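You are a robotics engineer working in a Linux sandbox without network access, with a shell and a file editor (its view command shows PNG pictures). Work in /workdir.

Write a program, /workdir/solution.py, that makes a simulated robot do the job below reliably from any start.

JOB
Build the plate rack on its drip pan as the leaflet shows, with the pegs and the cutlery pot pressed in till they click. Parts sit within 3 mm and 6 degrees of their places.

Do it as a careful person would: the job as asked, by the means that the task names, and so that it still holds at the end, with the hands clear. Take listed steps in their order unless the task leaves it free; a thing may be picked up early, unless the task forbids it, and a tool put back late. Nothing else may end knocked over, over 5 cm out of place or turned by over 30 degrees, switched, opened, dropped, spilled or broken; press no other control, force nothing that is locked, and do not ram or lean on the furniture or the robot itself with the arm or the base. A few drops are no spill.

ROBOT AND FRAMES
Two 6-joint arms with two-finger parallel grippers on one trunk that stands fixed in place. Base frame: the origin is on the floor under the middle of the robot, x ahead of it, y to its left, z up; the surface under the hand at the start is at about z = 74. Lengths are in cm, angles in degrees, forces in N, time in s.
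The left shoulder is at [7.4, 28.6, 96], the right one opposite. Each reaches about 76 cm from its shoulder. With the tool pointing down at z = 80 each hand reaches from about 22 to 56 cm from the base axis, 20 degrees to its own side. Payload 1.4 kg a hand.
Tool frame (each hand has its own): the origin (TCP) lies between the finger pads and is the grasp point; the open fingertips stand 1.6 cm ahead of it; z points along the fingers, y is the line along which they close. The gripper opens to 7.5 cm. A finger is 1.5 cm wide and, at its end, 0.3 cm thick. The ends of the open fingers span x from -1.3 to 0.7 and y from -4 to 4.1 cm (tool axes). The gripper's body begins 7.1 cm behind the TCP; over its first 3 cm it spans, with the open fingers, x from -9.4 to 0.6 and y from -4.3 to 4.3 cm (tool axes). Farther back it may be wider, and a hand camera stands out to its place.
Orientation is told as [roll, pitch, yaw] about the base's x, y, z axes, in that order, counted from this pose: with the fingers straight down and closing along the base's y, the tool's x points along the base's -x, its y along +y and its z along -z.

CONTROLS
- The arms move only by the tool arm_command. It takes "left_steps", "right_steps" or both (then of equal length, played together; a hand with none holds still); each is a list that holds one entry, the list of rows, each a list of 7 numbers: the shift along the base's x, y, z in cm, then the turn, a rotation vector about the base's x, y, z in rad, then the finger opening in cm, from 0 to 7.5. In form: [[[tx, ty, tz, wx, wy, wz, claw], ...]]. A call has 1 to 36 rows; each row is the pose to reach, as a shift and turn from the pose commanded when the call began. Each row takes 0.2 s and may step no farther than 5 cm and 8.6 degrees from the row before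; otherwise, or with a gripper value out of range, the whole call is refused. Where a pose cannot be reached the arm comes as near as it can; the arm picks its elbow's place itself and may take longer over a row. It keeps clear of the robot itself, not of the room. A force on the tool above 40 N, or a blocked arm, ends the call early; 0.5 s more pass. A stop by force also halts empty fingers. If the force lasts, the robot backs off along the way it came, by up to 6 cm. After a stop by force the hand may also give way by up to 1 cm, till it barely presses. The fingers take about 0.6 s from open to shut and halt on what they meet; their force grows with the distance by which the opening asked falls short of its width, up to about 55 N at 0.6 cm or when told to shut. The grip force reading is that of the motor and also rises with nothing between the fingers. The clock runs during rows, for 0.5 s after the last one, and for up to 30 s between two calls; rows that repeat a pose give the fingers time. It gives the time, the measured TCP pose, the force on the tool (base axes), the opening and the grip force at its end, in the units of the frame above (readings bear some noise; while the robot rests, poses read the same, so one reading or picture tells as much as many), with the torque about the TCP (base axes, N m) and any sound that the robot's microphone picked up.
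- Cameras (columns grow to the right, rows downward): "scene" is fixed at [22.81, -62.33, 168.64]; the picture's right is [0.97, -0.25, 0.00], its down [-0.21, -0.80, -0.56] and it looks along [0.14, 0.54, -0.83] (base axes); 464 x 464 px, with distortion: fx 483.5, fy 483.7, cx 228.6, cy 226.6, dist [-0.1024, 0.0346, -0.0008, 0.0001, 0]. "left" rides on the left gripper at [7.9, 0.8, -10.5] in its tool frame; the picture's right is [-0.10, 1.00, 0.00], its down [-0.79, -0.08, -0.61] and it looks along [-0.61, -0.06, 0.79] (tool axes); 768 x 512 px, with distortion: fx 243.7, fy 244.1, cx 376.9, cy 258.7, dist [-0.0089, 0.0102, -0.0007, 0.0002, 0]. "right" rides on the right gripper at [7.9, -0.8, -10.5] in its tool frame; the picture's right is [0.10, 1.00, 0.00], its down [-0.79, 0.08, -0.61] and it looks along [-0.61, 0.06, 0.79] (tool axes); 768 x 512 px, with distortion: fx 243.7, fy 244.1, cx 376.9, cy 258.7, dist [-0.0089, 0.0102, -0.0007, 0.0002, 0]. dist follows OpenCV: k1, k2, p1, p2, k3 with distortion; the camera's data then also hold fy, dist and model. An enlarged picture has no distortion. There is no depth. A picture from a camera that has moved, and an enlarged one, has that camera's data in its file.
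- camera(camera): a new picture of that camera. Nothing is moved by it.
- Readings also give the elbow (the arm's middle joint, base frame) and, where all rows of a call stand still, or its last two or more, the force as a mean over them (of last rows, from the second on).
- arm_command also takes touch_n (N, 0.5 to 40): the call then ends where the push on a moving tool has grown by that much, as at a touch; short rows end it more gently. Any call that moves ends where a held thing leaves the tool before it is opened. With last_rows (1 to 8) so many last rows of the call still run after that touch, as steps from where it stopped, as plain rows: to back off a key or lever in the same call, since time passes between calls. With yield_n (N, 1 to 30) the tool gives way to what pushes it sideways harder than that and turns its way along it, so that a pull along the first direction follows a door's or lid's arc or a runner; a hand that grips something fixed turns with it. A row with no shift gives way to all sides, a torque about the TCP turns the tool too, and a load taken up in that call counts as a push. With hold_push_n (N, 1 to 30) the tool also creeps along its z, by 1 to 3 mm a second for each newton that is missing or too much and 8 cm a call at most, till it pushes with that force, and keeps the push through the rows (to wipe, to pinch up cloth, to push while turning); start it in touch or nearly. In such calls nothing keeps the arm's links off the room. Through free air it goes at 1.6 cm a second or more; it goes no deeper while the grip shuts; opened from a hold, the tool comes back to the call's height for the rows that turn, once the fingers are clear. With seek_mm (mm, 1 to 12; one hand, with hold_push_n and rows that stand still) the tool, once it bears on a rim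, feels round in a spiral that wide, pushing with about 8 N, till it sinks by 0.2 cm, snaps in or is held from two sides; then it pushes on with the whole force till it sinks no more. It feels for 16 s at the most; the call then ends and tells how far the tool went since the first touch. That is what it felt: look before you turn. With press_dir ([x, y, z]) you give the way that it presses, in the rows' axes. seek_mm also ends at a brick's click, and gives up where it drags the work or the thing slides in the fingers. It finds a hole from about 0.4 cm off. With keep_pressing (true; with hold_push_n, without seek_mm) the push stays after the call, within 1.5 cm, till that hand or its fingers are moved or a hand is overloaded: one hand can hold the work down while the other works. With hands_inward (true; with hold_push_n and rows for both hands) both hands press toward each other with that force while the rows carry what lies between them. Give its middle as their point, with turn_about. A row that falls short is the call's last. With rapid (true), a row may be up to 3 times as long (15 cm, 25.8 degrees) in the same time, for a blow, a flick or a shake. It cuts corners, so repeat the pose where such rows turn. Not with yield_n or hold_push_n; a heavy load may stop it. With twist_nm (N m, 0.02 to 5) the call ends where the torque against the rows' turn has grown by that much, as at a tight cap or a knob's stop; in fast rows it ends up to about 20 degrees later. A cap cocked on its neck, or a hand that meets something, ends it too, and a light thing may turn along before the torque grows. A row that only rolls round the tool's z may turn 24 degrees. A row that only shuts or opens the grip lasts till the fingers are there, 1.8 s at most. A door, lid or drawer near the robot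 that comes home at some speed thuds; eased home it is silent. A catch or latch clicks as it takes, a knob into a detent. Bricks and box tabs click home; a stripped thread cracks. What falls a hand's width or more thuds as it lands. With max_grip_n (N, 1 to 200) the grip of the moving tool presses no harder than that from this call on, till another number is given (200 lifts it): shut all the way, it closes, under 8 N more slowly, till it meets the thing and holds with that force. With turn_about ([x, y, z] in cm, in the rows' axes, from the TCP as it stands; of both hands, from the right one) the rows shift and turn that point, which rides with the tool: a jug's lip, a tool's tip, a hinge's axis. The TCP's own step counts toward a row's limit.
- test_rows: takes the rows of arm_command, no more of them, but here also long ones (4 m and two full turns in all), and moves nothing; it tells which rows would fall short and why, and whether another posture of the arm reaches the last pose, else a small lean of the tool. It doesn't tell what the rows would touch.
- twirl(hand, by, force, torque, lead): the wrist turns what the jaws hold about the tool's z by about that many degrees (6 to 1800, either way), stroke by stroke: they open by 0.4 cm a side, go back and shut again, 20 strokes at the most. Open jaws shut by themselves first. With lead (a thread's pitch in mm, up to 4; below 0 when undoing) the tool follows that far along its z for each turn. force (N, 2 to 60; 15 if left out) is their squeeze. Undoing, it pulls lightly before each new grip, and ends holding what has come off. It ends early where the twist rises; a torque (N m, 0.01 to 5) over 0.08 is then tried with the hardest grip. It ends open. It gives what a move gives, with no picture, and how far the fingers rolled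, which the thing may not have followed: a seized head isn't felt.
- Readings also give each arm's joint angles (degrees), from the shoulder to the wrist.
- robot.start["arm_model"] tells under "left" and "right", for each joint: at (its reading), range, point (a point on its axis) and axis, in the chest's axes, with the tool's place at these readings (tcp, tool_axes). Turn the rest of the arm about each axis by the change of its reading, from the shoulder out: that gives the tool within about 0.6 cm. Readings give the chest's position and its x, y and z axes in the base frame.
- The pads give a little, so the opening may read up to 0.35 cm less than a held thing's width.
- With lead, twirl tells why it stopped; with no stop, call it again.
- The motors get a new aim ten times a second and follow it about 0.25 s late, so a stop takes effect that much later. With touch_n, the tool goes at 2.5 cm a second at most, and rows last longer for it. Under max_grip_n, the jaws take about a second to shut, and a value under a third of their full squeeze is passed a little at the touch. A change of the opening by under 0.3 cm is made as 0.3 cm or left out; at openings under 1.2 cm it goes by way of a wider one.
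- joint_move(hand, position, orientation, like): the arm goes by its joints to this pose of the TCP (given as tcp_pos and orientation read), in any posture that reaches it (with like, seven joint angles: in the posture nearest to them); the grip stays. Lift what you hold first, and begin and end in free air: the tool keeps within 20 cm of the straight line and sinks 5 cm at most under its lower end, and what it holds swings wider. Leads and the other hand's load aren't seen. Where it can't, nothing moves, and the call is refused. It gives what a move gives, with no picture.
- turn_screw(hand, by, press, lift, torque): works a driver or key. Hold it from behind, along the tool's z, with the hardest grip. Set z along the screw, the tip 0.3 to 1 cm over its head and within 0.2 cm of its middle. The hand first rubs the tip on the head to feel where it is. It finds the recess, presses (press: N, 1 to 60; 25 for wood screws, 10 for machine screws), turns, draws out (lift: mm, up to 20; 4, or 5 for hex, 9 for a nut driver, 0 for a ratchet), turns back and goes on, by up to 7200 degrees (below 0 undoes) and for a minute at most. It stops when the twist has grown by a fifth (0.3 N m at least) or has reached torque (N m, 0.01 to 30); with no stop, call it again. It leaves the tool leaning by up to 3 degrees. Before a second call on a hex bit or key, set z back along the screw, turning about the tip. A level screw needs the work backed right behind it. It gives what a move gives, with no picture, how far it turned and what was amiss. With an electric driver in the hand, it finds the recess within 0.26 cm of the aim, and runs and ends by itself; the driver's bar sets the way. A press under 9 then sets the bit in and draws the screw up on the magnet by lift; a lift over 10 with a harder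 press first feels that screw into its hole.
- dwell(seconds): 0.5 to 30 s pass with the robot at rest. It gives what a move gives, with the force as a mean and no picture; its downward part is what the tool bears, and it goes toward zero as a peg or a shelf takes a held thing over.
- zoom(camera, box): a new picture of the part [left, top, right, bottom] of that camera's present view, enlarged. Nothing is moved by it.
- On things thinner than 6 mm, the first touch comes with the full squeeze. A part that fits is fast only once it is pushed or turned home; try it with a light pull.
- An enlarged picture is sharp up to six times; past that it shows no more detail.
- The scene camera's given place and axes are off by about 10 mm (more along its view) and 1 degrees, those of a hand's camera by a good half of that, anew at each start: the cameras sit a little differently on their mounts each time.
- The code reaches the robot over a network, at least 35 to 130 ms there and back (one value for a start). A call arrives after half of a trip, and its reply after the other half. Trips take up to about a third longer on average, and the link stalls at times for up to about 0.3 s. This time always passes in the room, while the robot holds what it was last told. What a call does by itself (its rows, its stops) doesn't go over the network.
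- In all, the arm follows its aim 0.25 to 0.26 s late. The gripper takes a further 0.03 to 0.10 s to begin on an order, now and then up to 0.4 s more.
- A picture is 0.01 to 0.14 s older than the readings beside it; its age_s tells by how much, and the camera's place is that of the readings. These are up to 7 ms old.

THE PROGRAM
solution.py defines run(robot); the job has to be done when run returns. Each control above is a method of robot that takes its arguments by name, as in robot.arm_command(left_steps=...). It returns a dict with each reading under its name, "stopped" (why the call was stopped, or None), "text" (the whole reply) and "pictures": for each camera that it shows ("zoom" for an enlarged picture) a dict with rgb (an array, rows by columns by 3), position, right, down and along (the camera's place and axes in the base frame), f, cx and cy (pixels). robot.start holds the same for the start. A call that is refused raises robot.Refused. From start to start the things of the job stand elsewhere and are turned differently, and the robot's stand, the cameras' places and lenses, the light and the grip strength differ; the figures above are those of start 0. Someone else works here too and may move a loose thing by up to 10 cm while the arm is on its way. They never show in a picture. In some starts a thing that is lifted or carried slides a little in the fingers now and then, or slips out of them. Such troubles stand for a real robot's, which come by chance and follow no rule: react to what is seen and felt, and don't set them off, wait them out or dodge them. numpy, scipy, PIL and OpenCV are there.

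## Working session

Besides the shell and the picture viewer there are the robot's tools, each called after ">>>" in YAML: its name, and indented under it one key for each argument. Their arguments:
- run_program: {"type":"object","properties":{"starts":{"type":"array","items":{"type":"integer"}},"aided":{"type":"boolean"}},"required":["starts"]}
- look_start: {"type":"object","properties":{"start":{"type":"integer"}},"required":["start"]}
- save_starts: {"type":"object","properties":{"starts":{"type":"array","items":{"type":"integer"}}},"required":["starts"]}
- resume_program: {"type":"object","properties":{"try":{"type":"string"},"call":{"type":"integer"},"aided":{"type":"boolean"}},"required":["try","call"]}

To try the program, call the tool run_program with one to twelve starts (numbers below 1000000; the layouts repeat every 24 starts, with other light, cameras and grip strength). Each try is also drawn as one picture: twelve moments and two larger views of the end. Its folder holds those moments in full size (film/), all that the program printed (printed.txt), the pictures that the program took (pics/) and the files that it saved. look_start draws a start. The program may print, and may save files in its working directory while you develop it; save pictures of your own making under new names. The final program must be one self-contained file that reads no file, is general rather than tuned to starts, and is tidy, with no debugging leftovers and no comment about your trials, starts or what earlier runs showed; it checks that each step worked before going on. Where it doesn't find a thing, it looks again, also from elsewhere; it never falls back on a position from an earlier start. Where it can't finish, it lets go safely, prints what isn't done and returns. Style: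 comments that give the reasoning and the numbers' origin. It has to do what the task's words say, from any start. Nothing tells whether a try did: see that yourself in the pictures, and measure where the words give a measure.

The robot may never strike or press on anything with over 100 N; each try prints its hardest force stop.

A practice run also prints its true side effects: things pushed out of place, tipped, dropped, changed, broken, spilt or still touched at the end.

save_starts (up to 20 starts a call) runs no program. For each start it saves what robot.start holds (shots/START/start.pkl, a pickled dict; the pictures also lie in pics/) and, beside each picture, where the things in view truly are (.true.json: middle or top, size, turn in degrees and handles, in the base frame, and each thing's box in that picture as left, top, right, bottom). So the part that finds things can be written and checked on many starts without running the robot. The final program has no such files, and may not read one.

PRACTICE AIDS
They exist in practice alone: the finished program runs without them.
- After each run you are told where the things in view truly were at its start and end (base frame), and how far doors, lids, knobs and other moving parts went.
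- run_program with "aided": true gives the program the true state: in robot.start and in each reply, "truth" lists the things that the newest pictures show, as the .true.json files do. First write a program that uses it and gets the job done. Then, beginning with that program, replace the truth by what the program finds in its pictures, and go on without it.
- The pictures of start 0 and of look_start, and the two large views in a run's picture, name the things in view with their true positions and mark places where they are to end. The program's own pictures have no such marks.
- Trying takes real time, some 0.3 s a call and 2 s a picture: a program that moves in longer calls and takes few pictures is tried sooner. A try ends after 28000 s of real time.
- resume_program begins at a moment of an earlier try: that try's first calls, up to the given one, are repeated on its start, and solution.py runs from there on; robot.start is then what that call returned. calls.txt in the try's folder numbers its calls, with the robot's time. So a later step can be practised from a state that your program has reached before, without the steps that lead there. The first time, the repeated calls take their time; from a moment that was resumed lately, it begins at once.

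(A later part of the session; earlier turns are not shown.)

>>> run_program:
  starts: [0,3,5,7,8,9]
  aided: true

```text
start 0: the program ran to its end; ended at 451 s after 338 calls; force stops 0; side effects: none; picture: runs/016_start0/film.png
truly, at the start (base frame, cm): drip pan middle [32.4, 5.2, 74.7], turned 178.0 degrees; rack foot middle [31.0, 22.2, 76.6], turned -90.0 degrees; rack foot middle [31.0, 27.4, 76.6], turned -90.0 degrees; plain rail middle [35.0, 32.8, 75.7], turned 0.0 degrees; plain rail middle [35.0, 38.4, 75.7], turned 0.0 degrees; green rail middle [36.8, 51.5, 75.4], turned -152.0 degrees; long peg middle [47.5, -22.0, 80.7], turned -90.0 degrees; long peg middle [47.5, -28.0, 80.7], turned -90.0 degrees; long peg middle [47.5, -34.0, 80.7], turned -90.0 degrees; long peg middle [47.5, -40.0, 80.7], turned -90.0 degrees; long peg middle [41.3, -22.0, 80.7], turned -90.0 degrees; long peg middle [41.3, -28.0, 80.7], turned -90.0 degrees; long peg middle [41.3, -34.0, 80.7], turned -90.0 degrees; long peg middle [41.3, -40.0, 80.7], turned -90.0 degrees; short peg middle [35.0, -22.0, 78.7], turned -90.0 degrees; short peg middle [35.0, -28.0, 78.7], turned -90.0 degrees
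truly, at the end (base frame, cm): drip pan middle [32.4, 5.2, 74.7], turned 178.0 degrees; rack foot middle [44.4, 4.8, 76.2], turned 178.0 degrees; rack foot middle [20.5, 5.5, 76.2], turned 178.0 degrees; plain rail middle [32.6, 12.0, 77.5], turned -2.0 degrees; plain rail middle [32.5, 5.1, 77.5], turned -2.0 degrees; green rail middle [32.2, -1.7, 77.5], turned -2.0 degrees; long peg middle [47.5, -22.0, 80.7], turned -90.0 degrees; long peg middle [47.5, -28.0, 80.7], turned -90.0 degrees; long peg middle [47.5, -34.0, 80.7], turned -90.0 degrees; long peg middle [47.5, -40.0, 80.7], turned -90.0 degrees; long peg middle [40.1, 11.7, 83.1], turned -51.0 degrees; long peg middle [40.0, 4.9, 83.0], turned -51.0 degrees; long peg middle [41.3, -34.0, 80.7], turned -90.0 degrees; long peg middle [41.3, -40.0, 80.7], turned -90.0 degrees; short peg middle [35.0, -22.0, 78.7], turned -90.0 degrees; short peg middle [35.0, -28.0, 78.7], turned -90.0 degrees
pot in hole 4 of the front rail: no hand can get at a pot
pot in hole 4 of the front rail: no hand can get at a pot
pot in hole 4 of the front rail: no hand can get at a pot
pot in hole 4 of the front rail: no hand can get at a pot
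pot in hole 4 of the front rail: no hand can get at a pot
pot in hole 4 of the front rail: no hand can get at a pot
pot in hole 4 of the front rail: no hand can get at a pot
Not done: pot in hole 4 of the front rail
end 338 calls 451 s 14 min

start 3: the program ran to its end; ended at 1134 s after 834 calls; force stops 0; side effects: none; picture: runs/016_start3/film.png
truly, at the start (base frame, cm): drip pan middle [44.7, 2.4, 74.7], turned -170.0 degrees; rack foot middle [39.2, 23.3, 76.3], turned 83.0 degrees; rack foot middle [40.4, 32.6, 76.6], turned -90.0 degrees; plain rail middle [44.4, 38.0, 75.7], turned 0.0 degrees; plain rail middle [44.4, 43.6, 75.7], turned 0.0 degrees; green rail middle [57.3, 58.1, 74.9], turned 167.0 degrees; long peg middle [57.5, -17.0, 80.7], turned -90.0 degrees; long peg middle [57.5, -23.0, 80.7], turned -90.0 degrees; long peg middle [57.5, -29.0, 80.7], turned -90.0 degrees; long peg middle [57.5, -35.0, 80.7], turned -90.0 degrees; long peg middle [51.3, -17.0, 80.7], turned -90.0 degrees; long peg middle [51.3, -23.0, 80.7], turned -90.0 degrees; long peg middle [51.3, -29.0, 80.7], turned -90.0 degrees; long peg middle [51.3, -35.0, 80.7], turned -90.0 degrees; short peg middle [45.0, -17.0, 78.7], turned -90.0 degrees; short peg middle [45.0, -23.0, 78.7], turned -90.0 degrees
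truly, at the end (base frame, cm): drip pan middle [44.7, 2.4, 74.7], turned -170.0 degrees; rack foot middle [56.6, 4.6, 76.2], turned 10.0 degrees; rack foot middle [33.0, 0.3, 76.2], turned -170.0 degrees; plain rail middle [43.7, 9.1, 77.5], turned 10.0 degrees; plain rail middle [44.8, 2.4, 77.5], turned 10.0 degrees; green rail middle [46.0, -4.3, 77.5], turned 10.0 degrees; long peg middle [57.5, -17.0, 80.7], turned -90.0 degrees; long peg middle [57.5, -23.0, 80.7], turned -90.0 degrees; long peg middle [51.0, 10.4, 83.1], turned -49.0 degrees; long peg middle [57.5, -35.0, 80.7], turned -90.0 degrees; long peg middle [51.3, -17.0, 80.7], turned -90.0 degrees; long peg middle [51.3, -23.0, 80.7], turned -90.0 degrees; long peg middle [51.3, -29.0, 80.7], turned -90.0 degrees; long peg middle [52.0, 3.9, 83.1], turned -47.0 degrees; short peg middle [45.0, -17.0, 78.7], turned -90.0 degrees; short peg middle [45.0, -23.0, 78.7], turned -90.0 degrees
pot in hole 4 of the front rail: the green rail did not show where expected
pot in hole 4 of the front rail: the pan did not show where expected
pot in hole 4 of the front rail: the pan did not show where expected
pot in hole 4 of the front rail: the pot did not show where expected
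pot in hole 4 of the front rail: no hand can get at a pot
pot in hole 4 of the front rail: no hand can get at a pot
pot in hole 4 of the front rail: no hand can get at a pot
Not done: pot in hole 4 of the front rail
end 834 calls 1134 s 33 min

start 5: the program ran to its end; ended at 582 s after 364 calls; force stops 0; side effects: none; picture: runs/016_start5/film.png
truly, at the start (base frame, cm): drip pan middle [36.5, 6.0, 74.7], turned -90.0 degrees; rack foot middle [19.0, 9.9, 75.8], turned 162.0 degrees; rack foot middle [29.1, 32.3, 76.6], turned -91.0 degrees; plain rail middle [33.2, 37.6, 75.7], turned -1.0 degrees; plain rail middle [33.3, 43.2, 75.7], turned -1.0 degrees; green rail middle [33.4, 48.8, 75.7], turned -1.0 degrees; long peg middle [47.3, -16.4, 80.7], turned -90.0 degrees; long peg middle [47.3, -22.4, 80.7], turned -90.0 degrees; long peg middle [47.3, -28.4, 80.7], turned -90.0 degrees; long peg middle [47.4, -34.4, 80.7], turned -90.0 degrees; long peg middle [41.1, -16.4, 80.7], turned -90.0 degrees; long peg middle [41.1, -22.4, 80.7], turned -90.0 degrees; long peg middle [41.1, -28.4, 80.7], turned -90.0 degrees; long peg middle [41.2, -34.4, 80.7], turned -90.0 degrees; short peg middle [34.8, -16.5, 78.7], turned -90.0 degrees; short peg middle [34.8, -22.5, 78.7], turned -90.0 degrees
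truly, at the end (base frame, cm): drip pan middle [36.5, 6.0, 74.7], turned -90.0 degrees; rack foot middle [19.0, 9.9, 75.8], turned 162.0 degrees; rack foot middle [36.6, 18.0, 76.2], turned -90.0 degrees; plain rail middle [33.2, 37.6, 75.7], turned -1.0 degrees; plain rail middle [33.3, 43.2, 75.7], turned -1.0 degrees; green rail middle [33.4, 48.8, 75.7], turned -1.0 degrees; long peg middle [47.3, -16.4, 80.7], turned -90.0 degrees; long peg middle [47.3, -22.4, 80.7], turned -90.0 degrees; long peg middle [47.3, -28.4, 80.7], turned -90.0 degrees; long peg middle [47.4, -34.4, 80.7], turned -90.0 degrees; long peg middle [41.1, -16.4, 80.7], turned -90.0 degrees; long peg middle [41.1, -22.4, 80.7], turned -90.0 degrees; long peg middle [41.1, -28.4, 80.7], turned -90.0 degrees; long peg middle [41.2, -34.4, 80.7], turned -90.0 degrees; short peg middle [34.8, -16.5, 78.7], turned -90.0 degrees; short peg middle [34.8, -22.5, 78.7], turned -90.0 degrees
right foot: the foot did not show where expected
right foot: the foot did not show where expected
right foot: the foot did not show where expected
right foot: the foot did not show where expected
right foot: the foot did not show where expected
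right foot: the foot did not show where expected
right foot: the foot did not show where expected
Not done: right foot, back rail, middle rail, front rail, long peg in hole 4 of the back rail, long peg in hole 4 of the middle rail, short peg in hole 3 of the front rail, pot in hole 4 of the front rail
end 364 calls 582 s 14 min

start 7: the program ran to its end; ended at 706 s after 552 calls; force stops 0; side effects: none; picture: runs/016_start7/film.png
truly, at the start (base frame, cm): drip pan middle [49.8, 4.6, 74.7], turned -7.0 degrees; rack foot middle [42.5, 22.8, 76.2], turned -85.0 degrees; rack foot middle [47.2, 56.4, 75.8], turned 70.0 degrees; plain rail middle [55.7, 36.4, 75.7], turned 174.0 degrees; plain rail middle [50.0, 43.4, 75.7], turned 0.0 degrees; green rail middle [50.0, 49.0, 75.7], turned 0.0 degrees; long peg middle [64.0, -18.6, 80.7], turned -91.0 degrees; long peg middle [64.0, -24.6, 80.7], turned -91.0 degrees; long peg middle [63.9, -30.6, 80.7], turned -91.0 degrees; long peg middle [63.8, -36.6, 80.7], turned -91.0 degrees; long peg middle [57.8, -18.6, 80.7], turned -91.0 degrees; long peg middle [57.8, -24.6, 80.7], turned -91.0 degrees; long peg middle [57.7, -30.6, 80.7], turned -91.0 degrees; long peg middle [57.6, -36.6, 80.7], turned -91.0 degrees; short peg middle [51.5, -18.5, 78.7], turned -91.0 degrees; short peg middle [51.5, -24.5, 78.7], turned -91.0 degrees
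truly, at the end (base frame, cm): drip pan middle [49.8, 4.5, 74.7], turned -7.0 degrees; rack foot middle [61.6, 3.0, 76.2], turned -7.0 degrees; rack foot middle [37.8, 6.0, 76.2], turned -7.0 degrees; plain rail middle [49.7, 4.5, 77.5], turned 173.0 degrees; plain rail middle [50.5, 11.2, 77.5], turned -7.0 degrees; green rail middle [49.0, -2.3, 77.5], turned -7.0 degrees; long peg middle [64.0, -18.6, 80.7], turned -91.0 degrees; long peg middle [64.0, -24.6, 80.7], turned -91.0 degrees; long peg middle [63.9, -30.6, 80.7], turned -91.0 degrees; long peg middle [63.8, -36.6, 80.7], turned -91.0 degrees; long peg middle [57.8, -18.6, 80.7], turned -91.0 degrees; long peg middle [57.1, 3.5, 83.1], turned -68.0 degrees; long peg middle [57.8, 10.2, 83.1], turned -48.0 degrees; long peg middle [57.6, -36.6, 80.7], turned -91.0 degrees; short peg middle [51.5, -18.5, 78.7], turned -91.0 degrees; short peg middle [51.5, -24.5, 78.7], turned -91.0 degrees
left foot: the left foot does not go in
The rack is built.
end 552 calls 706 s 21 min

start 8: the program ran to its end; ended at 722 s after 594 calls; force stops 0; side effects: none; picture: runs/016_start8/film.png
truly, at the start (base frame, cm): drip pan middle [50.5, 11.5, 74.7], turned -90.0 degrees; rack foot middle [45.4, 32.3, 76.6], turned -90.0 degrees; rack foot middle [45.4, 37.5, 76.6], turned -90.0 degrees; plain rail middle [49.4, 42.9, 75.7], turned 0.0 degrees; plain rail middle [49.4, 48.5, 75.7], turned 0.0 degrees; green rail middle [49.4, 54.1, 75.7], turned 0.0 degrees; long peg middle [63.5, -12.1, 80.7], turned -91.0 degrees; long peg middle [63.4, -18.1, 80.7], turned -91.0 degrees; long peg middle [63.3, -24.1, 80.7], turned -91.0 degrees; long peg middle [63.2, -30.1, 80.7], turned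 -91.0 degrees; long peg middle [57.3, -12.1, 80.7], turned -91.0 degrees; long peg middle [57.2, -18.1, 80.7], turned -91.0 degrees; long peg middle [57.1, -24.1, 80.7], turned -91.0 degrees; long peg middle [57.0, -30.1, 80.7], turned -91.0 degrees; short peg middle [51.0, -12.0, 78.7], turned -91.0 degrees; short peg middle [50.9, -18.0, 78.7], turned -91.0 degrees
truly, at the end (base frame, cm): drip pan middle [50.6, 11.5, 74.7], turned -90.0 degrees; rack foot middle [50.6, 23.5, 76.2], turned -89.0 degrees; rack foot middle [50.7, -0.5, 76.2], turned -89.0 degrees; plain rail middle [57.5, 11.6, 77.5], turned -90.0 degrees; plain rail middle [50.7, 11.5, 77.5], turned -90.0 degrees; green rail middle [43.9, 11.4, 77.5], turned -90.0 degrees; long peg middle [63.5, -12.1, 80.7], turned -91.0 degrees; long peg middle [63.4, -18.1, 80.7], turned -91.0 degrees; long peg middle [63.3, -24.1, 80.7], turned -91.0 degrees; long peg middle [63.2, -30.1, 80.7], turned -91.0 degrees; long peg middle [57.3, -12.1, 80.7], turned -91.0 degrees; long peg middle [57.2, -18.1, 80.7], turned -91.0 degrees; long peg middle [50.7, 3.9, 83.1], turned -62.0 degrees; long peg middle [57.5, 4.1, 83.0], turned -60.0 degrees; short peg middle [51.0, -12.0, 78.7], turned -91.0 degrees; short peg middle [50.9, -18.0, 78.7], turned -91.0 degrees
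back rail: the left arm stopped: stopped in row 1 (left hand): the held thing left the tool; the commanded pose is now the measured one
long peg in hole 4 of the back rail: the long peg in hole 4 of the back rail does not go in
The rack is built.
end 594 calls 722 s 23 min

start 9: the program ran to its end; ended at 375 s after 329 calls; force stops 6, the hardest at 50 N; side effects: none; picture: runs/016_start9/film.png
truly, at the start (base frame, cm): drip pan middle [42.7, 13.4, 74.7], turned -12.0 degrees; rack foot middle [38.9, 42.1, 76.6], turned -95.0 degrees; rack foot middle [50.9, 33.0, 75.8], turned -96.0 degrees; plain rail middle [43.9, 52.2, 75.7], turned -5.0 degrees; plain rail middle [44.4, 57.8, 75.7], turned -5.0 degrees; green rail middle [50.6, 66.3, 75.4], turned 0.0 degrees; long peg middle [58.5, -9.0, 80.7], turned -92.0 degrees; long peg middle [58.3, -15.0, 80.7], turned -92.0 degrees; long peg middle [58.1, -21.0, 80.7], turned -92.0 degrees; long peg middle [57.8, -27.0, 80.7], turned -92.0 degrees; long peg middle [52.3, -8.8, 80.7], turned -92.0 degrees; long peg middle [52.1, -14.8, 80.7], turned -92.0 degrees; long peg middle [51.9, -20.8, 80.7], turned -92.0 degrees; long peg middle [51.6, -26.8, 80.7], turned -92.0 degrees; short peg middle [46.0, -8.6, 78.7], turned -92.0 degrees; short peg middle [45.8, -14.6, 78.7], turned -92.0 degrees
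truly, at the end (base frame, cm): drip pan middle [42.7, 13.4, 74.7], turned -13.0 degrees; rack foot middle [30.9, 16.9, 76.8], turned 167.0 degrees; rack foot middle [50.9, 33.1, 75.8], turned -95.0 degrees; plain rail middle [43.9, 52.2, 75.7], turned -5.0 degrees; plain rail middle [44.4, 57.8, 75.7], turned -5.0 degrees; green rail middle [50.6, 66.3, 75.4], turned 0.0 degrees; long peg middle [58.5, -9.0, 80.7], turned -92.0 degrees; long peg middle [58.3, -15.0, 80.7], turned -92.0 degrees; long peg middle [58.1, -21.0, 80.7], turned -92.0 degrees; long peg middle [57.8, -27.0, 80.7], turned -92.0 degrees; long peg middle [52.3, -8.8, 80.7], turned -92.0 degrees; long peg middle [52.1, -14.8, 80.7], turned -92.0 degrees; long peg middle [51.9, -20.8, 80.7], turned -92.0 degrees; long peg middle [51.6, -26.8, 80.7], turned -92.0 degrees; short peg middle [46.0, -8.6, 78.7], turned -92.0 degrees; short peg middle [45.8, -14.6, 78.7], turned -92.0 degrees
left foot: the left arm stopped: stopped in row 1 (left hand): the force on the tool passed its limit at 40 N (the readings are from after the stop); the commanded pose is now the measured one
left foot: the left arm stopped: stopped in row 6 (left hand): the force on the tool passed its limit at 44 N (the readings are from after the stop); the commanded pose is now the measured one
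left foot: the left arm stopped: stopped in row 6 (left hand): the force on the tool passed its limit at 45 N (the readings are from after the stop); the commanded pose is now the measured one
left foot: the left arm stopped: stopped in row 7 (left hand): the force on the tool passed its limit at 50 N (the readings are from after the stop); the commanded pose is now the measured one
left foot: the left arm stopped: stopped in row 7 (left hand): the force on the tool passed its limit at 48 N (the readings are from after the stop); the commanded pose is now the measured one
left foot: the left arm stopped: stopped in row 6 (left hand): the force on the tool passed its limit at 45 N (the readings are from after the stop); the commanded pose is now the measured one
left foot: the left foot does not go in
Not done: left foot, right foot, back rail, middle rail, front rail, long peg in hole 4 of the back rail, long peg in hole 4 of the middle rail, short peg in hole 3 of the front rail, pot in hole 4 of the front rail
end 329 calls 375 s 11 min
```

```bash
cd /workdir; dev/lg 016_start9 36 110 | head -90
```

```text
  [37] look r 
  [39] look r 
  [41] look r 
   survey -> ..  
  find pan True [42.9 14.3 74. ]z[0. 0. 1.] yaw 167 cpu 7
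  find stand True [ 45.4 -17.4  74. ]z[ 0. -0.  1.] yaw -93 cpu 12
  find green rail True [51.7 67.  74.4]z[0.01 0.12 0.99] yaw -1 cpu 6
  find plain rail True [44.6 52.7 74.8]z[-0.  0.  1.] yaw 174 cpu 6
  find plain rail True [45.1 58.3 75. ]z[ 0.   -0.04  1.  ] yaw 174 cpu 6
  find foot True [51.3 33.4 74.2]z[ 0.01 -0.02  1.  ] yaw 174 cpu 7
  find foot True [39.4 42.7 74.5]z[ 0.01 -0.02  1.  ] yaw 174 cpu 6
  find pot True [ 44.  -23.3  77.7]z[ 0.2  -0.98 -0.01] yaw 114 cpu 3
[41] t48 fetch left foot
[41] t48 choose left foot
   choose -> (left foot [0.  0.  2.2]z[-0.17  0.   -0.98])  
[41] t48 pick left foot [0.  0.  2.2]z[-0.17  0.   -0.98]
  [44] look l pa+33/42:0.24 st-39/31:0.33 gr+54/54:0.28 pl+65/51:0.17 pl+62/46:0.10 fo+68/70:0.09 fo+50/47:0.24
  [45] steer [-0.5   0.13 -0.09] -> [-0.04  0.02 -0.  ] F [1.3 0.5 1. ] play 0.14
  [47] look l pa+35/38:0.33 st-32/32:0.49 gr+59/51:0.23 pl+68/65:0.06 pl+66/61:0.04 fo+71/71:0.05 fo+51/34:0.08
  [50] look l pa+39/46:0.13 st-35/23:0.25 gr+66/60:0.11 pl+64/64:0.02 pl+70/62:0.01 fo+61/53:0.06 fo*+55/48:0.32
   pick -> None inhand [ 0.    0.01 -0.24  0.01  1.93 -0.73] w 2.35 
   fetch -> foot  
[50] t89 fit left foot foot
  [52] look l pa-56/66:0.58 st+55/46:0.26 po+79/79:0.21 fo*+58/57:0.06
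  [53] look l pa+60/68:0.63 st-40/24:0.34 po+42/42:0.19 fo*+58/54:0.04
  [55] look l pa+51/70:0.26 st+35/33:0.22 po+50/50:0.27 fo*+59/54:0.02
  [56] steer [ 0.3   0.22 -0.06] -> [ 0.03  0.08 -0.08] F [ 2.2 -0.4 -1.7] play 0.14
  [57] look l pa+57/74:0.13 st-34/31:0.06 po+51/51:0.17 fo*+57/53:0.01
  [58] steer [ 0.1   0.25 -0.1 ] -> [-0.06 -0.   -0.  ] F [ 1.2 -0.3 -2.7] play 0.14
  [59] look l pa+59/74:0.05 st-34/30:0.06 po+49/49:0.22 fo*+58/51:0.01
  [60] steer [ 0.02  0.19 -0.03] -> [-0.06 -0.03  0.01] F [ 2.4  0.2 -0.8] play 0.14
  [61] look l pa+61/76:0.06 st-34/31:0.17 po+52/52:0.10 fo*+59/51:0.02
  [62] steer [ 0.02  0.19 -0.02] -> [-0.13 -0.02  0.  ] F [ 2.  -0.5 -2.1] play 0.14
  [63] look l pa+60/74:0.04 st-33/29:0.23 po+40/40:0.03 fo*+59/52:0.01
  [64] steer [-0.06  0.16 -0.03] -> [ 0.08 -0.16  0.11] F [-1.7  1.2  0.2] play 0.14
  [65] look l pa+60/76:0.07 st-34/30:0.16 po+45/45:0.08 fo*+60/51:0.00
   line_up -> None [[0.19, -0.02, 1.12], [0.16, -0.01, 1.08]] tilt 0.4 F [-1.7  1.2  0.2] 
  [66] steer* [ 0.17 -0.    1.05] -> [ 0.05 -0.06  0.21] F [-0.2 -1.   3.8] play 0.14
  [67] steer* [ 0.05 -0.06  0.54] -> [-0.01 -0.04  0.24] F [-1.7 -1.4  4.8] play 0.02
  [68] steer* [-0.01 -0.04  0.57] -> [-0.04 -0.05  0.4 ] F [-3.2 -0.2 16.9] play -0.01
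  [69] look l pa+60/73:0.11 st-24/26:0.23 fo*+62/56:0.14
   lower -> True [[0.01, 0.13, -0.38], [0.01, 0.12, 0.08]] tilt 1.7 F [-3.2 -0.2 16.9] 
  [70] STOP/SOUND stopped in row 1 (left hand): the force on the tool passed its limit at 40 N (the readings are from after the stop); the commanded pose is now the measured one []
[70] t109 recover the left arm stopped: stopped in row 1 (left hand): the force on the tool passed its limit at 40 N (the readings are from after the stop); the commanded pose is now the mea
[71] t111 fetch left foot
[71] t111 choose left foot
   choose -> (left foot [0.  0.  2.2]z[-0.17  0.   -0.98])  
[71] t111 pick left foot [0.  0.  2.2]z[-0.17  0.   -0.98]
  [73] look l pa+45/54:0.23 st+59/59:0.47 pl+62/36:0.37 pl+71/36:0.21 fo+49/52:0.13
  [75] look l pa+42/49:0.10 pl+64/42:0.02 fo+65/47:0.06
  [78] look l pa+51/60:0.17 pl+68/47:0.13 fo*+71/65:0.23
   pick -> None inhand [ 0.09 -0.    0.18  0.07  0.09 -0.03] w 2.32 
   fetch -> foot  
[78] t120 fit left foot foot
  [80] look l pa+54/64:0.43 st-42/28:0.40 fo+72/72:0.40 fo*+63/62:0.05
  [81] STOP/SOUND stopped in row 6 (left hand): the force on the tool passed its limit at 44 N (the readings are from after the stop); the commanded pose is now the measured one []
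[81] t127 recover the left arm stopped: stopped in row 6 (left hand): the force on the tool passed its limit at 44 N (the readings are from after the stop); the commanded pose is now the mea
[82] t128 fetch left foot
   fetch -> foot  
[82] t128 fit left foot foot
  [84] look l pa+56/67:0.22 st-40/28:0.38 fo+74/74:0.09 po+65/65:0.11 fo*+53/45:0.12
  [85] STOP/SOUND stopped in row 6 (left hand): the force on the tool passed its limit at 45 N (the readings are from after the stop); the commanded pose is now the measured one []
[85] t132 recover the left arm stopped: stopped in row 6 (left hand): the force on the tool passed its limit at 45 N (the readings are from after the stop); the commanded pose is now the mea
[86] t133 set_down foot
  [88] look l pa+56/66:0.08 st-49/49:0.50 pl+71/50:0.14 fo*+70/60:0.15
  [89] steer* [ 0.09 -0.18  1.46] -> [ 0.05 -0.04  0.12] F [-1.6  0.3 -0.2] play 0.14
  [90] steer* [ 0.05 -0.04  0.45] -> [ 0.03 -0.    0.18] F [-1.1 -0.3  1.3] play 0.06
  [91] steer* [ 0.03 -0.    0.51] -> [0.04 0.01 0.16] F [0.1 0.6 0.1] play 0.04
  [92] steer* [0.04 0.01 0.49] -> [0.04 0.02 0.13] F [ 0.2 -0.3  0.4] play 0.00
  [93] steer* [0.04 0.02 0.46] -> [0.   0.01 0.13] F [0.  1.3 0.9] play 0.07
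  [94] steer* [0.   0.01 0.46] -> [-0.01  0.02  0.13] F [-0.3  0.6 -0.1] play 0.05
  [95] steer* [-0.01  0.02  0.46] -> [-0.01  0.04  0.1 ] F [-3.5 -0.5  0.2] play 0.07
  [96] steer* [-0.01  0.04  0.43] -> [-0.    0.04  0.34] F [-2.8  0.5  3.6] play 0.12
  [97] steer* [-0.    0.04  0.67] -> [0.01 0.04 0.55] F [-6.2 -0.1  7.2] play 0.04
[99] t152 fetch left foot
[99] t152 choose left foot
   choose -> (left foot [0.  0.  2.2]z[-0.17  0.   -0.98])  
[99] t152 pick left foot [0.  0.  2.2]z[-0.17  0.   -0.98]
  [101] look l pa+52/65:0.20 st+57/57:0.42 pl+71/59:0.08 pl+74/41:0.02 fo+59/56:0.24
  [103] look l pa+37/44:0.13 pl+62/43:0.09 fo+70/60:0.09
  [104] steer [ 0.04 -0.07  0.2 ] -> [-0.12 -0.05 -0.11] F [ 3.5 -0.4 -0.8] play -0.11
  [105] steer [-0.12 -0.05 -0.11] -> [ 0.04  0.02 -0.05] F [-1.4  0.6 -0.7] play -0.14
  [108] look l pa+49/57:0.06 pl+71/55:0.08 pl+80/80:0.06 fo*+71/65:0.10
   pick -> None inhand [-0.05 -0.   -0.07  0.21  0.16  0.31] w 2.32 
   fetch -> foot  
[108] t160 fit left foot foot
  [110] look l pa+63/73:0.28 st-19/17:0.12 fo+69/69:0.05 fo*+66/57:0.03
```

```bash
cd /workdir && wc -l src/* && cat src/a_geom.py src/c_shapes.py
```

```text
   104 src/a_geom.py
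    87 src/b_kin.py
   221 src/c_shapes.py
   172 src/d_view.py
   188 src/e_world.py
   195 src/f_arm.py
    88 src/g_plan.py
   127 src/h_grasp.py
   171 src/i_find.py
   247 src/j_job.py
   362 src/k_rack.py
  1962 total
import itertools
import math

import cv2
import numpy as np
from scipy import ndimage
from scipy.linalg import block_diag
from scipy.sparse.csgraph import dijkstra
from scipy.spatial.distance import cdist
from scipy.spatial.transform import Rotation

# ---------------------------------------------------------------------------------------------
# Poses are 4 x 4 matrices (cm). A step is a shift and a rotation vector (rad), six numbers.
# ---------------------------------------------------------------------------------------------

UP = np.array([0.0, 0.0, 1.0])
FINGERS_DOWN = np.diag([-1.0, 1.0, -1.0])  # the tool's axes at orientation [0, 0, 0]


def pose(position=(0, 0, 0), rotation=None):
    out = np.eye(4)
    out[:3, 3] = position
    if rotation is not None:
        out[:3, :3] = rotation
    return out


def turn(vector):
    return cv2.Rodrigues(np.array(vector, float))[0]


def yawed(degrees):
    return turn([0, 0, math.radians(degrees)])


def yaw_of(vector):
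    return math.degrees(math.atan2(vector[1], vector[0]))


def wrap(degrees, period=360):
    return (degrees + period / 2) % period - period / 2


def norm(vector):
    return np.linalg.norm(vector, axis=-1)


def unit(vector):
    return vector / (norm(vector)[..., None] + 1e-12)


def angle_between(a, b):
    return math.degrees(math.atan2(norm(np.cross(a, b)), np.dot(a, b)))


def inv(frame):
    return pose(-frame[:3, :3].T @ frame[:3, 3], frame[:3, :3].T)


def apply(frame, points):
    return np.asarray(points, float) @ frame[:3, :3].T + frame[:3, 3]


def raised(frame, height):
    return pose(height * UP) @ frame


def nudged(frame, step):
    """The frame shifted and turned about its own origin, in its parent's axes."""
    return pose(frame[:3, 3] + step[:3], turn(step[3:]) @ frame[:3, :3])


def gap(frame, start):
    """The step that nudged() needs to get from start to frame."""
    return np.r_[frame[:3, 3] - start[:3, 3], Rotation.from_matrix(frame[:3, :3] @ start[:3, :3].T).as_rotvec()]


def aligned(frame, axis, direction):
    """The frame turned the shortest way till its axis number `axis` has this direction."""
    pivot = unit(np.cross(frame[:3, axis], direction))
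    return nudged(frame, np.r_[0, 0, 0, pivot * math.radians(angle_between(frame[:3, axis], direction))])


def carried(lever):
    """The matrix that takes a small step of a rigid body at one point to the point `lever` away."""
    out = np.eye(6)
    out[:3, 3:] = np.cross(np.eye(3), lever).T
    return out


def in_axes(frame):
    """The matrix that takes a step from the frame's axes to its parent's."""
    return block_diag(frame[:3, :3], frame[:3, :3])


def spread(shift, degrees):
    """Covariance of a step from its standard deviations, one for all axes or one for each."""
    return np.diag(np.r_[np.broadcast_to(shift, 3), np.radians(np.broadcast_to(degrees, 3))] ** 2)


def tool_pose(position, heading, lean):
    """Fingers closing level, the camera looking toward `heading`, and the fingers swung from
    straight down toward that heading by `lean` (degrees)."""
    return pose(position, yawed(heading) @ turn([0, -math.radians(lean), 0]) @ FINGERS_DOWN)


# ---------------------------------------------------------------------------------------------
# The kit. Sizes (cm) are measured on enlarged hand-camera pictures. A part's frame has z up as
# the part sits in the rack, x along its length, and its origin in the face that it rests on.
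# ---------------------------------------------------------------------------------------------

TABLE_Z = 74.0
BOARD = np.array([25.9, 31.9, 0.8])      # the board that the pegs stand on
PAN_HALF, PAN_RIM, PAN_FLOOR, PAN_CORNER = np.array([15.77, 11.08]), 1.37, 0.4, 1.6
LUG_HEIGHT = 0.55                        # three lugs in each corner take a foot's end: middles, half sizes
LUGS = [((10.46, 7.55), (0.15, 1.0)), ((13.54, 7.55), (0.15, 1.0)), ((12.0, 9.82), (1.0, 0.15))]
FOOT = np.array([18.9, 2.32, 2.2])
PIN_X, PIN_RADIUS, PIN_HEIGHT = (-6.8, 0.0, 6.8), 0.4, 1.5
RAIL = np.array([28.0, 2.8, 1.78])
PIN_HOLE_X, PEG_HOLE_X, HOLE_RADIUS, POT_HOLE_RADIUS = 12.0, (-7.5, -2.5, 2.5, 7.5), 0.48, 0.8
PEG_RADIUS, CAP_RADIUS, CAP_HEIGHT, TENON_RADIUS, TENON = 0.65, 0.83, 1.1, 0.4, 1.2
CHAMFER = 0.15                           # on the ends of pins and tenons
PEG_HEIGHT = {"long peg": 10.5, "short peg": 6.4}
POT_RADIUS, POT_HEIGHT, POT_WALL, STUB_RADIUS = 2.9, 8.4, 0.2, 0.73
COLLAR_RADIUS, COLLAR_TOP = 0.99, 2.12
RING_AT, RING_RADIUS, RING_TOP = (0.0, -10.0), 2.3, 2.2
STAND_SLOTS = ([("long peg", (x, y)) for y in (12.5, 6.25) for x in (-9, -3, 3, 9)]
               + [("short peg", (x, 0)) for x in (-9, -3, 3)])


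def stroke(points, outward, shade=0, mark=0, spacing=0.4):
    """Outline rows along a run of points: point, tangent, outward direction, shade and mark.

    shade is +1 where the inside is darker, -1 where it is lighter and 0 where that is open.
    mark is 1 on the features that tell a part from its neighbours and from shadows."""
    points = np.asarray(points, float)
    run = np.r_[0, np.cumsum(norm(np.diff(points, axis=0)))]
    count = max(2, round(run[-1] / spacing))
    at = (np.arange(count) + 0.5) * run[-1] / count
    piece = np.searchsorted(run, at) - 1
    tangent = unit(np.diff(points, axis=0))[piece]
    outward = np.cross(tangent, UP) if outward is None else np.tile(outward, (count, 1))
    return np.c_[points[piece] + tangent * (at - run[piece])[:, None], tangent, outward, np.tile([shade, mark], (count, 1))]


def circle(x, y, z, radius, shade=0, mark=1):
    angle = np.linspace(0, math.tau, max(14, int(radius * 16)), endpoint=False)
    outward = np.c_[np.cos(angle), np.sin(angle), 0 * angle]
    return np.c_[[x, y, z] + radius * outward, np.cross(UP, outward), outward, np.tile([shade, mark], (len(angle), 1))]


def moved_rows(frame, rows):
    return np.c_[apply(frame, rows[:, :3]), rows[:, 3:6] @ frame[:3, :3].T, rows[:, 6:9] @ frame[:3, :3].T, rows[:, 9:]]


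class Shape:
    """Boxes (middle, size), upright rods (x, y, bottom, top, radius) and lines that show on them."""

    def __init__(self, boxes=(), rods=(), lines=(), plain=()):
        self.boxes, self.rods, self.lines, self.plain = list(boxes), list(rods), list(lines), list(plain)
        solids = [(*middle, *np.divide(size, 2), 0) for middle, size in self.boxes + self.plain]
        solids += [(x, y, (low + high) / 2, r, r, (high - low) / 2, 1) for x, y, low, high, r in self.rods]
        solids = np.reshape(solids, (-1, 7))
        self.middles, self.halves, self.round = solids[:, :3], solids[:, 3:6], solids[:, 6] > 0
        self.low, self.high = (self.middles - self.halves).min(0), (self.middles + self.halves).max(0)

    def bearing(self, other, x, y, z):
        """This shape with another one, made of rods and lines, standing on it."""
        rods = [np.add(rod, (x, y, z, z, 0)) for rod in other.rods]
        lines = [moved_rows(pose((x, y, z)), rows) for rows in other.lines]
        return Shape(self.boxes, self.rods + rods, self.lines + lines, self.plain)

    def outline(self, eye):
        """The rows of all edges that face the eye."""
        rows = list(self.lines)
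        for middle, half in zip(self.middles[:len(self.boxes)], self.halves):
            for axis, a, b in ((0, 1, 2), (1, 2, 0), (2, 0, 1)):
                for sa, sb in itertools.product((-1, 1), repeat=2):
                    if half[axis] > 0.5 and (sa * (eye - middle)[a] > half[a] or sb * (eye - middle)[b] > half[b]):
                        corner, run = np.zeros(3), np.zeros(3)
                        corner[[a, b]], run[axis] = (sa, sb), half[axis] - 0.1
                        rows.append(stroke([middle + corner * half - run, middle + corner * half + run], corner))
        for x, y, low, high, radius in self.rods:
            toward = math.atan2(eye[1] - y, eye[0] - x)
            aside = math.acos(radius / max(radius, math.hypot(eye[0] - x, eye[1] - y)))
            for angle in (toward - aside, toward + aside) if high - low > 0.5 else ():
                outward = np.array([math.cos(angle), math.sin(angle), 0])
                ends = [[x, y, low + 0.15], [x, y, high - 0.15]] + radius * outward
                rows.append(stroke(ends, outward, mark=high - low < 2, spacing=min(0.4, (high - low) / 6)))
        return np.vstack(rows)

    def hides(self, points, eye, shrink=0.06):
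        """Which of the points lie behind one of the solids, shrunk a little, as seen from the eye."""
        start, ray, half = points[:, None] - self.middles, (eye - points)[:, None] + 1e-9, self.halves - shrink
        near, far = (-half - start) / ray, (half - start) / ray
        enter, leave = np.minimum(near, far).max(-1), np.maximum(near, far).min(-1)
        closest = -(start * ray)[..., :2].sum(-1) / (ray ** 2)[..., :2].sum(-1)
        closest = np.clip(closest, np.maximum(enter, 0), leave)
        through = ~self.round | (norm((start + closest[..., None] * ray)[..., :2]) < half[:, 0])
        return ((enter < leave) & (leave > 0) & (enter < 1) & through).any(1)

    def distance(self, points):
        off = np.abs(points[:, None] - self.middles)
        off[:, self.round, :2] = norm(off[:, self.round, :2])[..., None] * [1, 0]
        off -= self.halves
        return (norm(np.maximum(off, 0)) + np.minimum(off.max(-1), 0)).min(-1)

    def balls(self):
        """Rows of x, y, z and radius along each solid's longest axis, as thick as the solid."""
        rows = []
        for middle, half in zip(self.middles, self.halves):
            radius = np.sort(half)[1]
            run = np.eye(3)[half.argmax()] * (half.max() - 0.6 * radius)
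            count = int(2 * half.max() / max(radius, 0.6)) + 1 if half.min() > 0.2 else 0
            rows.append(np.linspace((*(middle - run), radius), (*(middle + run), radius), count))
        return np.vstack(rows)


class Balls:
    """A solid made of balls, given as rows of x, y, z and radius."""

    def __init__(self, rows):
        self.middles, self.radii = rows[:, :3], rows[:, 3]
        self.low, self.high = self.middles.min(0), self.middles.max(0)

    def hides(self, points, eye):
        ray = unit(eye - points)
        along = (self.middles @ ray.T).T - (points * ray).sum(1, keepdims=True)
        return ((along > 0) & (cdist(points, self.middles, "sqeuclidean") - along ** 2 < self.radii ** 2)).any(1)

    def distance(self, points):
        return (cdist(points, self.middles) - self.radii).min(1)


def block(size):
    return (0, 0, size[2] / 2), size


def pan_shape():
    angle = np.linspace(0, math.tau, 32, endpoint=False) + math.pi / 32
    way = np.c_[np.cos(angle), np.sin(angle)]
    rim = np.c_[(PAN_HALF - PAN_CORNER) * np.sign(way) + PAN_CORNER * way, np.full(32, PAN_RIM)]
    walls = [block([*2 * PAN_HALF, PAN_FLOOR])]
    for sign in (-1, 1):
        walls.append(((sign * (PAN_HALF[0] - 0.3), 0, 0.65), (0.5, 2 * PAN_HALF[1] - 1, 1.3)))
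        walls.append(((0, sign * (PAN_HALF[1] - 0.3), 0.65), (2 * PAN_HALF[0] - 1, 0.5, 1.3)))
    ring = np.array([(1, 1), (-1, 1), (-1, -1), (1, -1), (1, 1)])
    lugs = [stroke(np.c_[corner * middle + ring * half, [PAN_FLOOR + LUG_HEIGHT] * 5], None, shade=-1, spacing=0.5)
            for corner in ring[:4] for middle, half in LUGS]
    return Shape(lines=[stroke(np.r_[rim, rim[:1]], None, shade=-1, mark=1), *lugs], plain=walls)


def rail_shape(last_radius):
    holes = [(x, HOLE_RADIUS) for x in (-PIN_HOLE_X, PIN_HOLE_X) + PEG_HOLE_X[:3]] + [(PEG_HOLE_X[3], last_radius)]
    return Shape([block(RAIL)], lines=[circle(x, 0, RAIL[2], radius, shade=1) for x, radius in holes])


def peg_shape(height, cap):
    rods = [(0, 0, -TENON, 0, TENON_RADIUS), (0, 0, 0, height - cap, PEG_RADIUS)]
    lines = [circle(0, 0, -TENON + CHAMFER, TENON_RADIUS), circle(0, 0, 0, PEG_RADIUS)]
    if cap:
        rods.append((0, 0, height - cap, height, CAP_RADIUS))
        lines.append(circle(0, 0, height - cap, CAP_RADIUS))
    return Shape(rods=rods, lines=lines + [circle(0, 0, height, CAP_RADIUS if cap else PEG_RADIUS)])


def pot_shape():
    bevel = 0.33
    return Shape(rods=[(0, 0, -TENON, 0, STUB_RADIUS), (0, 0, 0, bevel, POT_RADIUS - POT_WALL), (0, 0, bevel, POT_HEIGHT, POT_RADIUS)],
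                 lines=[circle(0, 0, -TENON + 0.08, STUB_RADIUS), circle(0, 0, 0, STUB_RADIUS),
                        circle(0, 0, 0, POT_RADIUS - POT_WALL, mark=0), circle(0, 0, bevel, POT_RADIUS, mark=0),
                        circle(0, 0, POT_HEIGHT, POT_RADIUS, mark=0), circle(0, 0, POT_HEIGHT, POT_RADIUS - POT_WALL, shade=1)])


def stand_shape(slots):
    """The peg board with its collars, the pot's ring, and pegs in the given slots."""
    shape = Shape([block(BOARD)],
                  [(x, y, BOARD[2], COLLAR_TOP, COLLAR_RADIUS) for _, (x, y) in STAND_SLOTS]
                  + [(*RING_AT, BOARD[2], RING_TOP, RING_RADIUS)],
                  [circle(x, y, z, radius, shade) for _, (x, y) in STAND_SLOTS for z, radius, shade in (
                      (BOARD[2], COLLAR_RADIUS, 1), (COLLAR_TOP, COLLAR_RADIUS, 0), (COLLAR_TOP, HOLE_RADIUS, 1))]
                  + [circle(*RING_AT, RING_TOP, RING_RADIUS)])
    for kind, (x, y) in slots:
        shape = shape.bearing(SHAPES[kind], x, y, COLLAR_TOP)
    return shape


SHAPES = {
    "pan": pan_shape(),
    "foot": Shape([block(FOOT)], [(x, 0, FOOT[2], FOOT[2] + PIN_HEIGHT - CHAMFER, PIN_RADIUS) for x in PIN_X],
                  [circle(x, 0, FOOT[2] + z, PIN_RADIUS) for x in PIN_X for z in (0, PIN_HEIGHT - CHAMFER)]),
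    "plain rail": rail_shape(HOLE_RADIUS),
    "green rail": rail_shape(POT_HOLE_RADIUS),
    "long peg": peg_shape(PEG_HEIGHT["long peg"], 0),
    "short peg": peg_shape(PEG_HEIGHT["short peg"], CAP_HEIGHT),
    "pot": pot_shape(),
}
SHAPES["stand"] = stand_shape(STAND_SLOTS)

# A finger's silhouette as the hand camera sees it (tool axes, y from the finger's inner face):
# down the back edge, across the tip and up the outer front edge.
FINGER = np.array([(-3.1, 0, -2.1), (-0.64, 0, 1.21), (0.6, 0, 1.21), (0.6, 0.25, 1.21), (0.6, 0.47, 0),
                   (0.6, 0.75, -1.5), (0.6, 1.59, -3.5)])


def finger_outline(opening):
    sides = [(FINGER + [0, opening / 2, 0]) * [1, sign, 1] for sign in (-1, 1)]
    return np.vstack([stroke(side[part], np.multiply(outward, [1, sign, 1]), shade=1, mark=1, spacing=0.2)
                      for side, sign in zip(sides, (-1, 1))
                      for part, outward in ((slice(0, 3), (0, -1, 0)), (slice(2, 4), (0, 0, 1)), (slice(3, 7), (0, 1, 0)))])


def hand_balls(opening):
    """The hand as rows of x, y, z and radius in the tool's frame. A finger is a wedge that widens
    toward -x; behind the palm come the motor, the camera's bracket and the camera."""
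    finger = np.vstack([
        np.linspace((0.45, 0.15, 1.4, 0.2), (0.2, 0.4, -1.5, 0.4), 5),
        np.linspace((0.0, 0.6, -2.6, 0.6), (-0.6, 1.25, -5.8, 1.25), 3),
        np.linspace((-0.4, 0.15, 1.4, 0.2), (-3.0, 0.4, -1.5, 0.45), 6),
        np.linspace((-4.0, 0.6, -2.8, 0.65), (-8.4, 1.2, -6.0, 1.25), 4),
        [(-1.4, 0.4, -1.4, 0.45), (-2.0, 0.8, -3.4, 0.8), (-3.6, 1.25, -5.6, 1.25)]]) + [0, opening / 2, 0, 0]
    palm = [(x, y, -8.0, 1.35) for x in (-8.4, -5.8, -3.2, -0.7) for y in (-3.2, -1.1, 1.1, 3.2)]
    return np.vstack([finger, finger * [1, -1, 1, 1], palm,
                      np.linspace((-4.4, 0, -11.5, 3.1), (-4.4, 0, -17.5, 3.3), 3),
                      np.linspace((0.0, 0, -11.5, 1.1), (6.0, 0, -11.5, 1.1), 4), [(8.5, 0, -11.3, 2.4)]])
```

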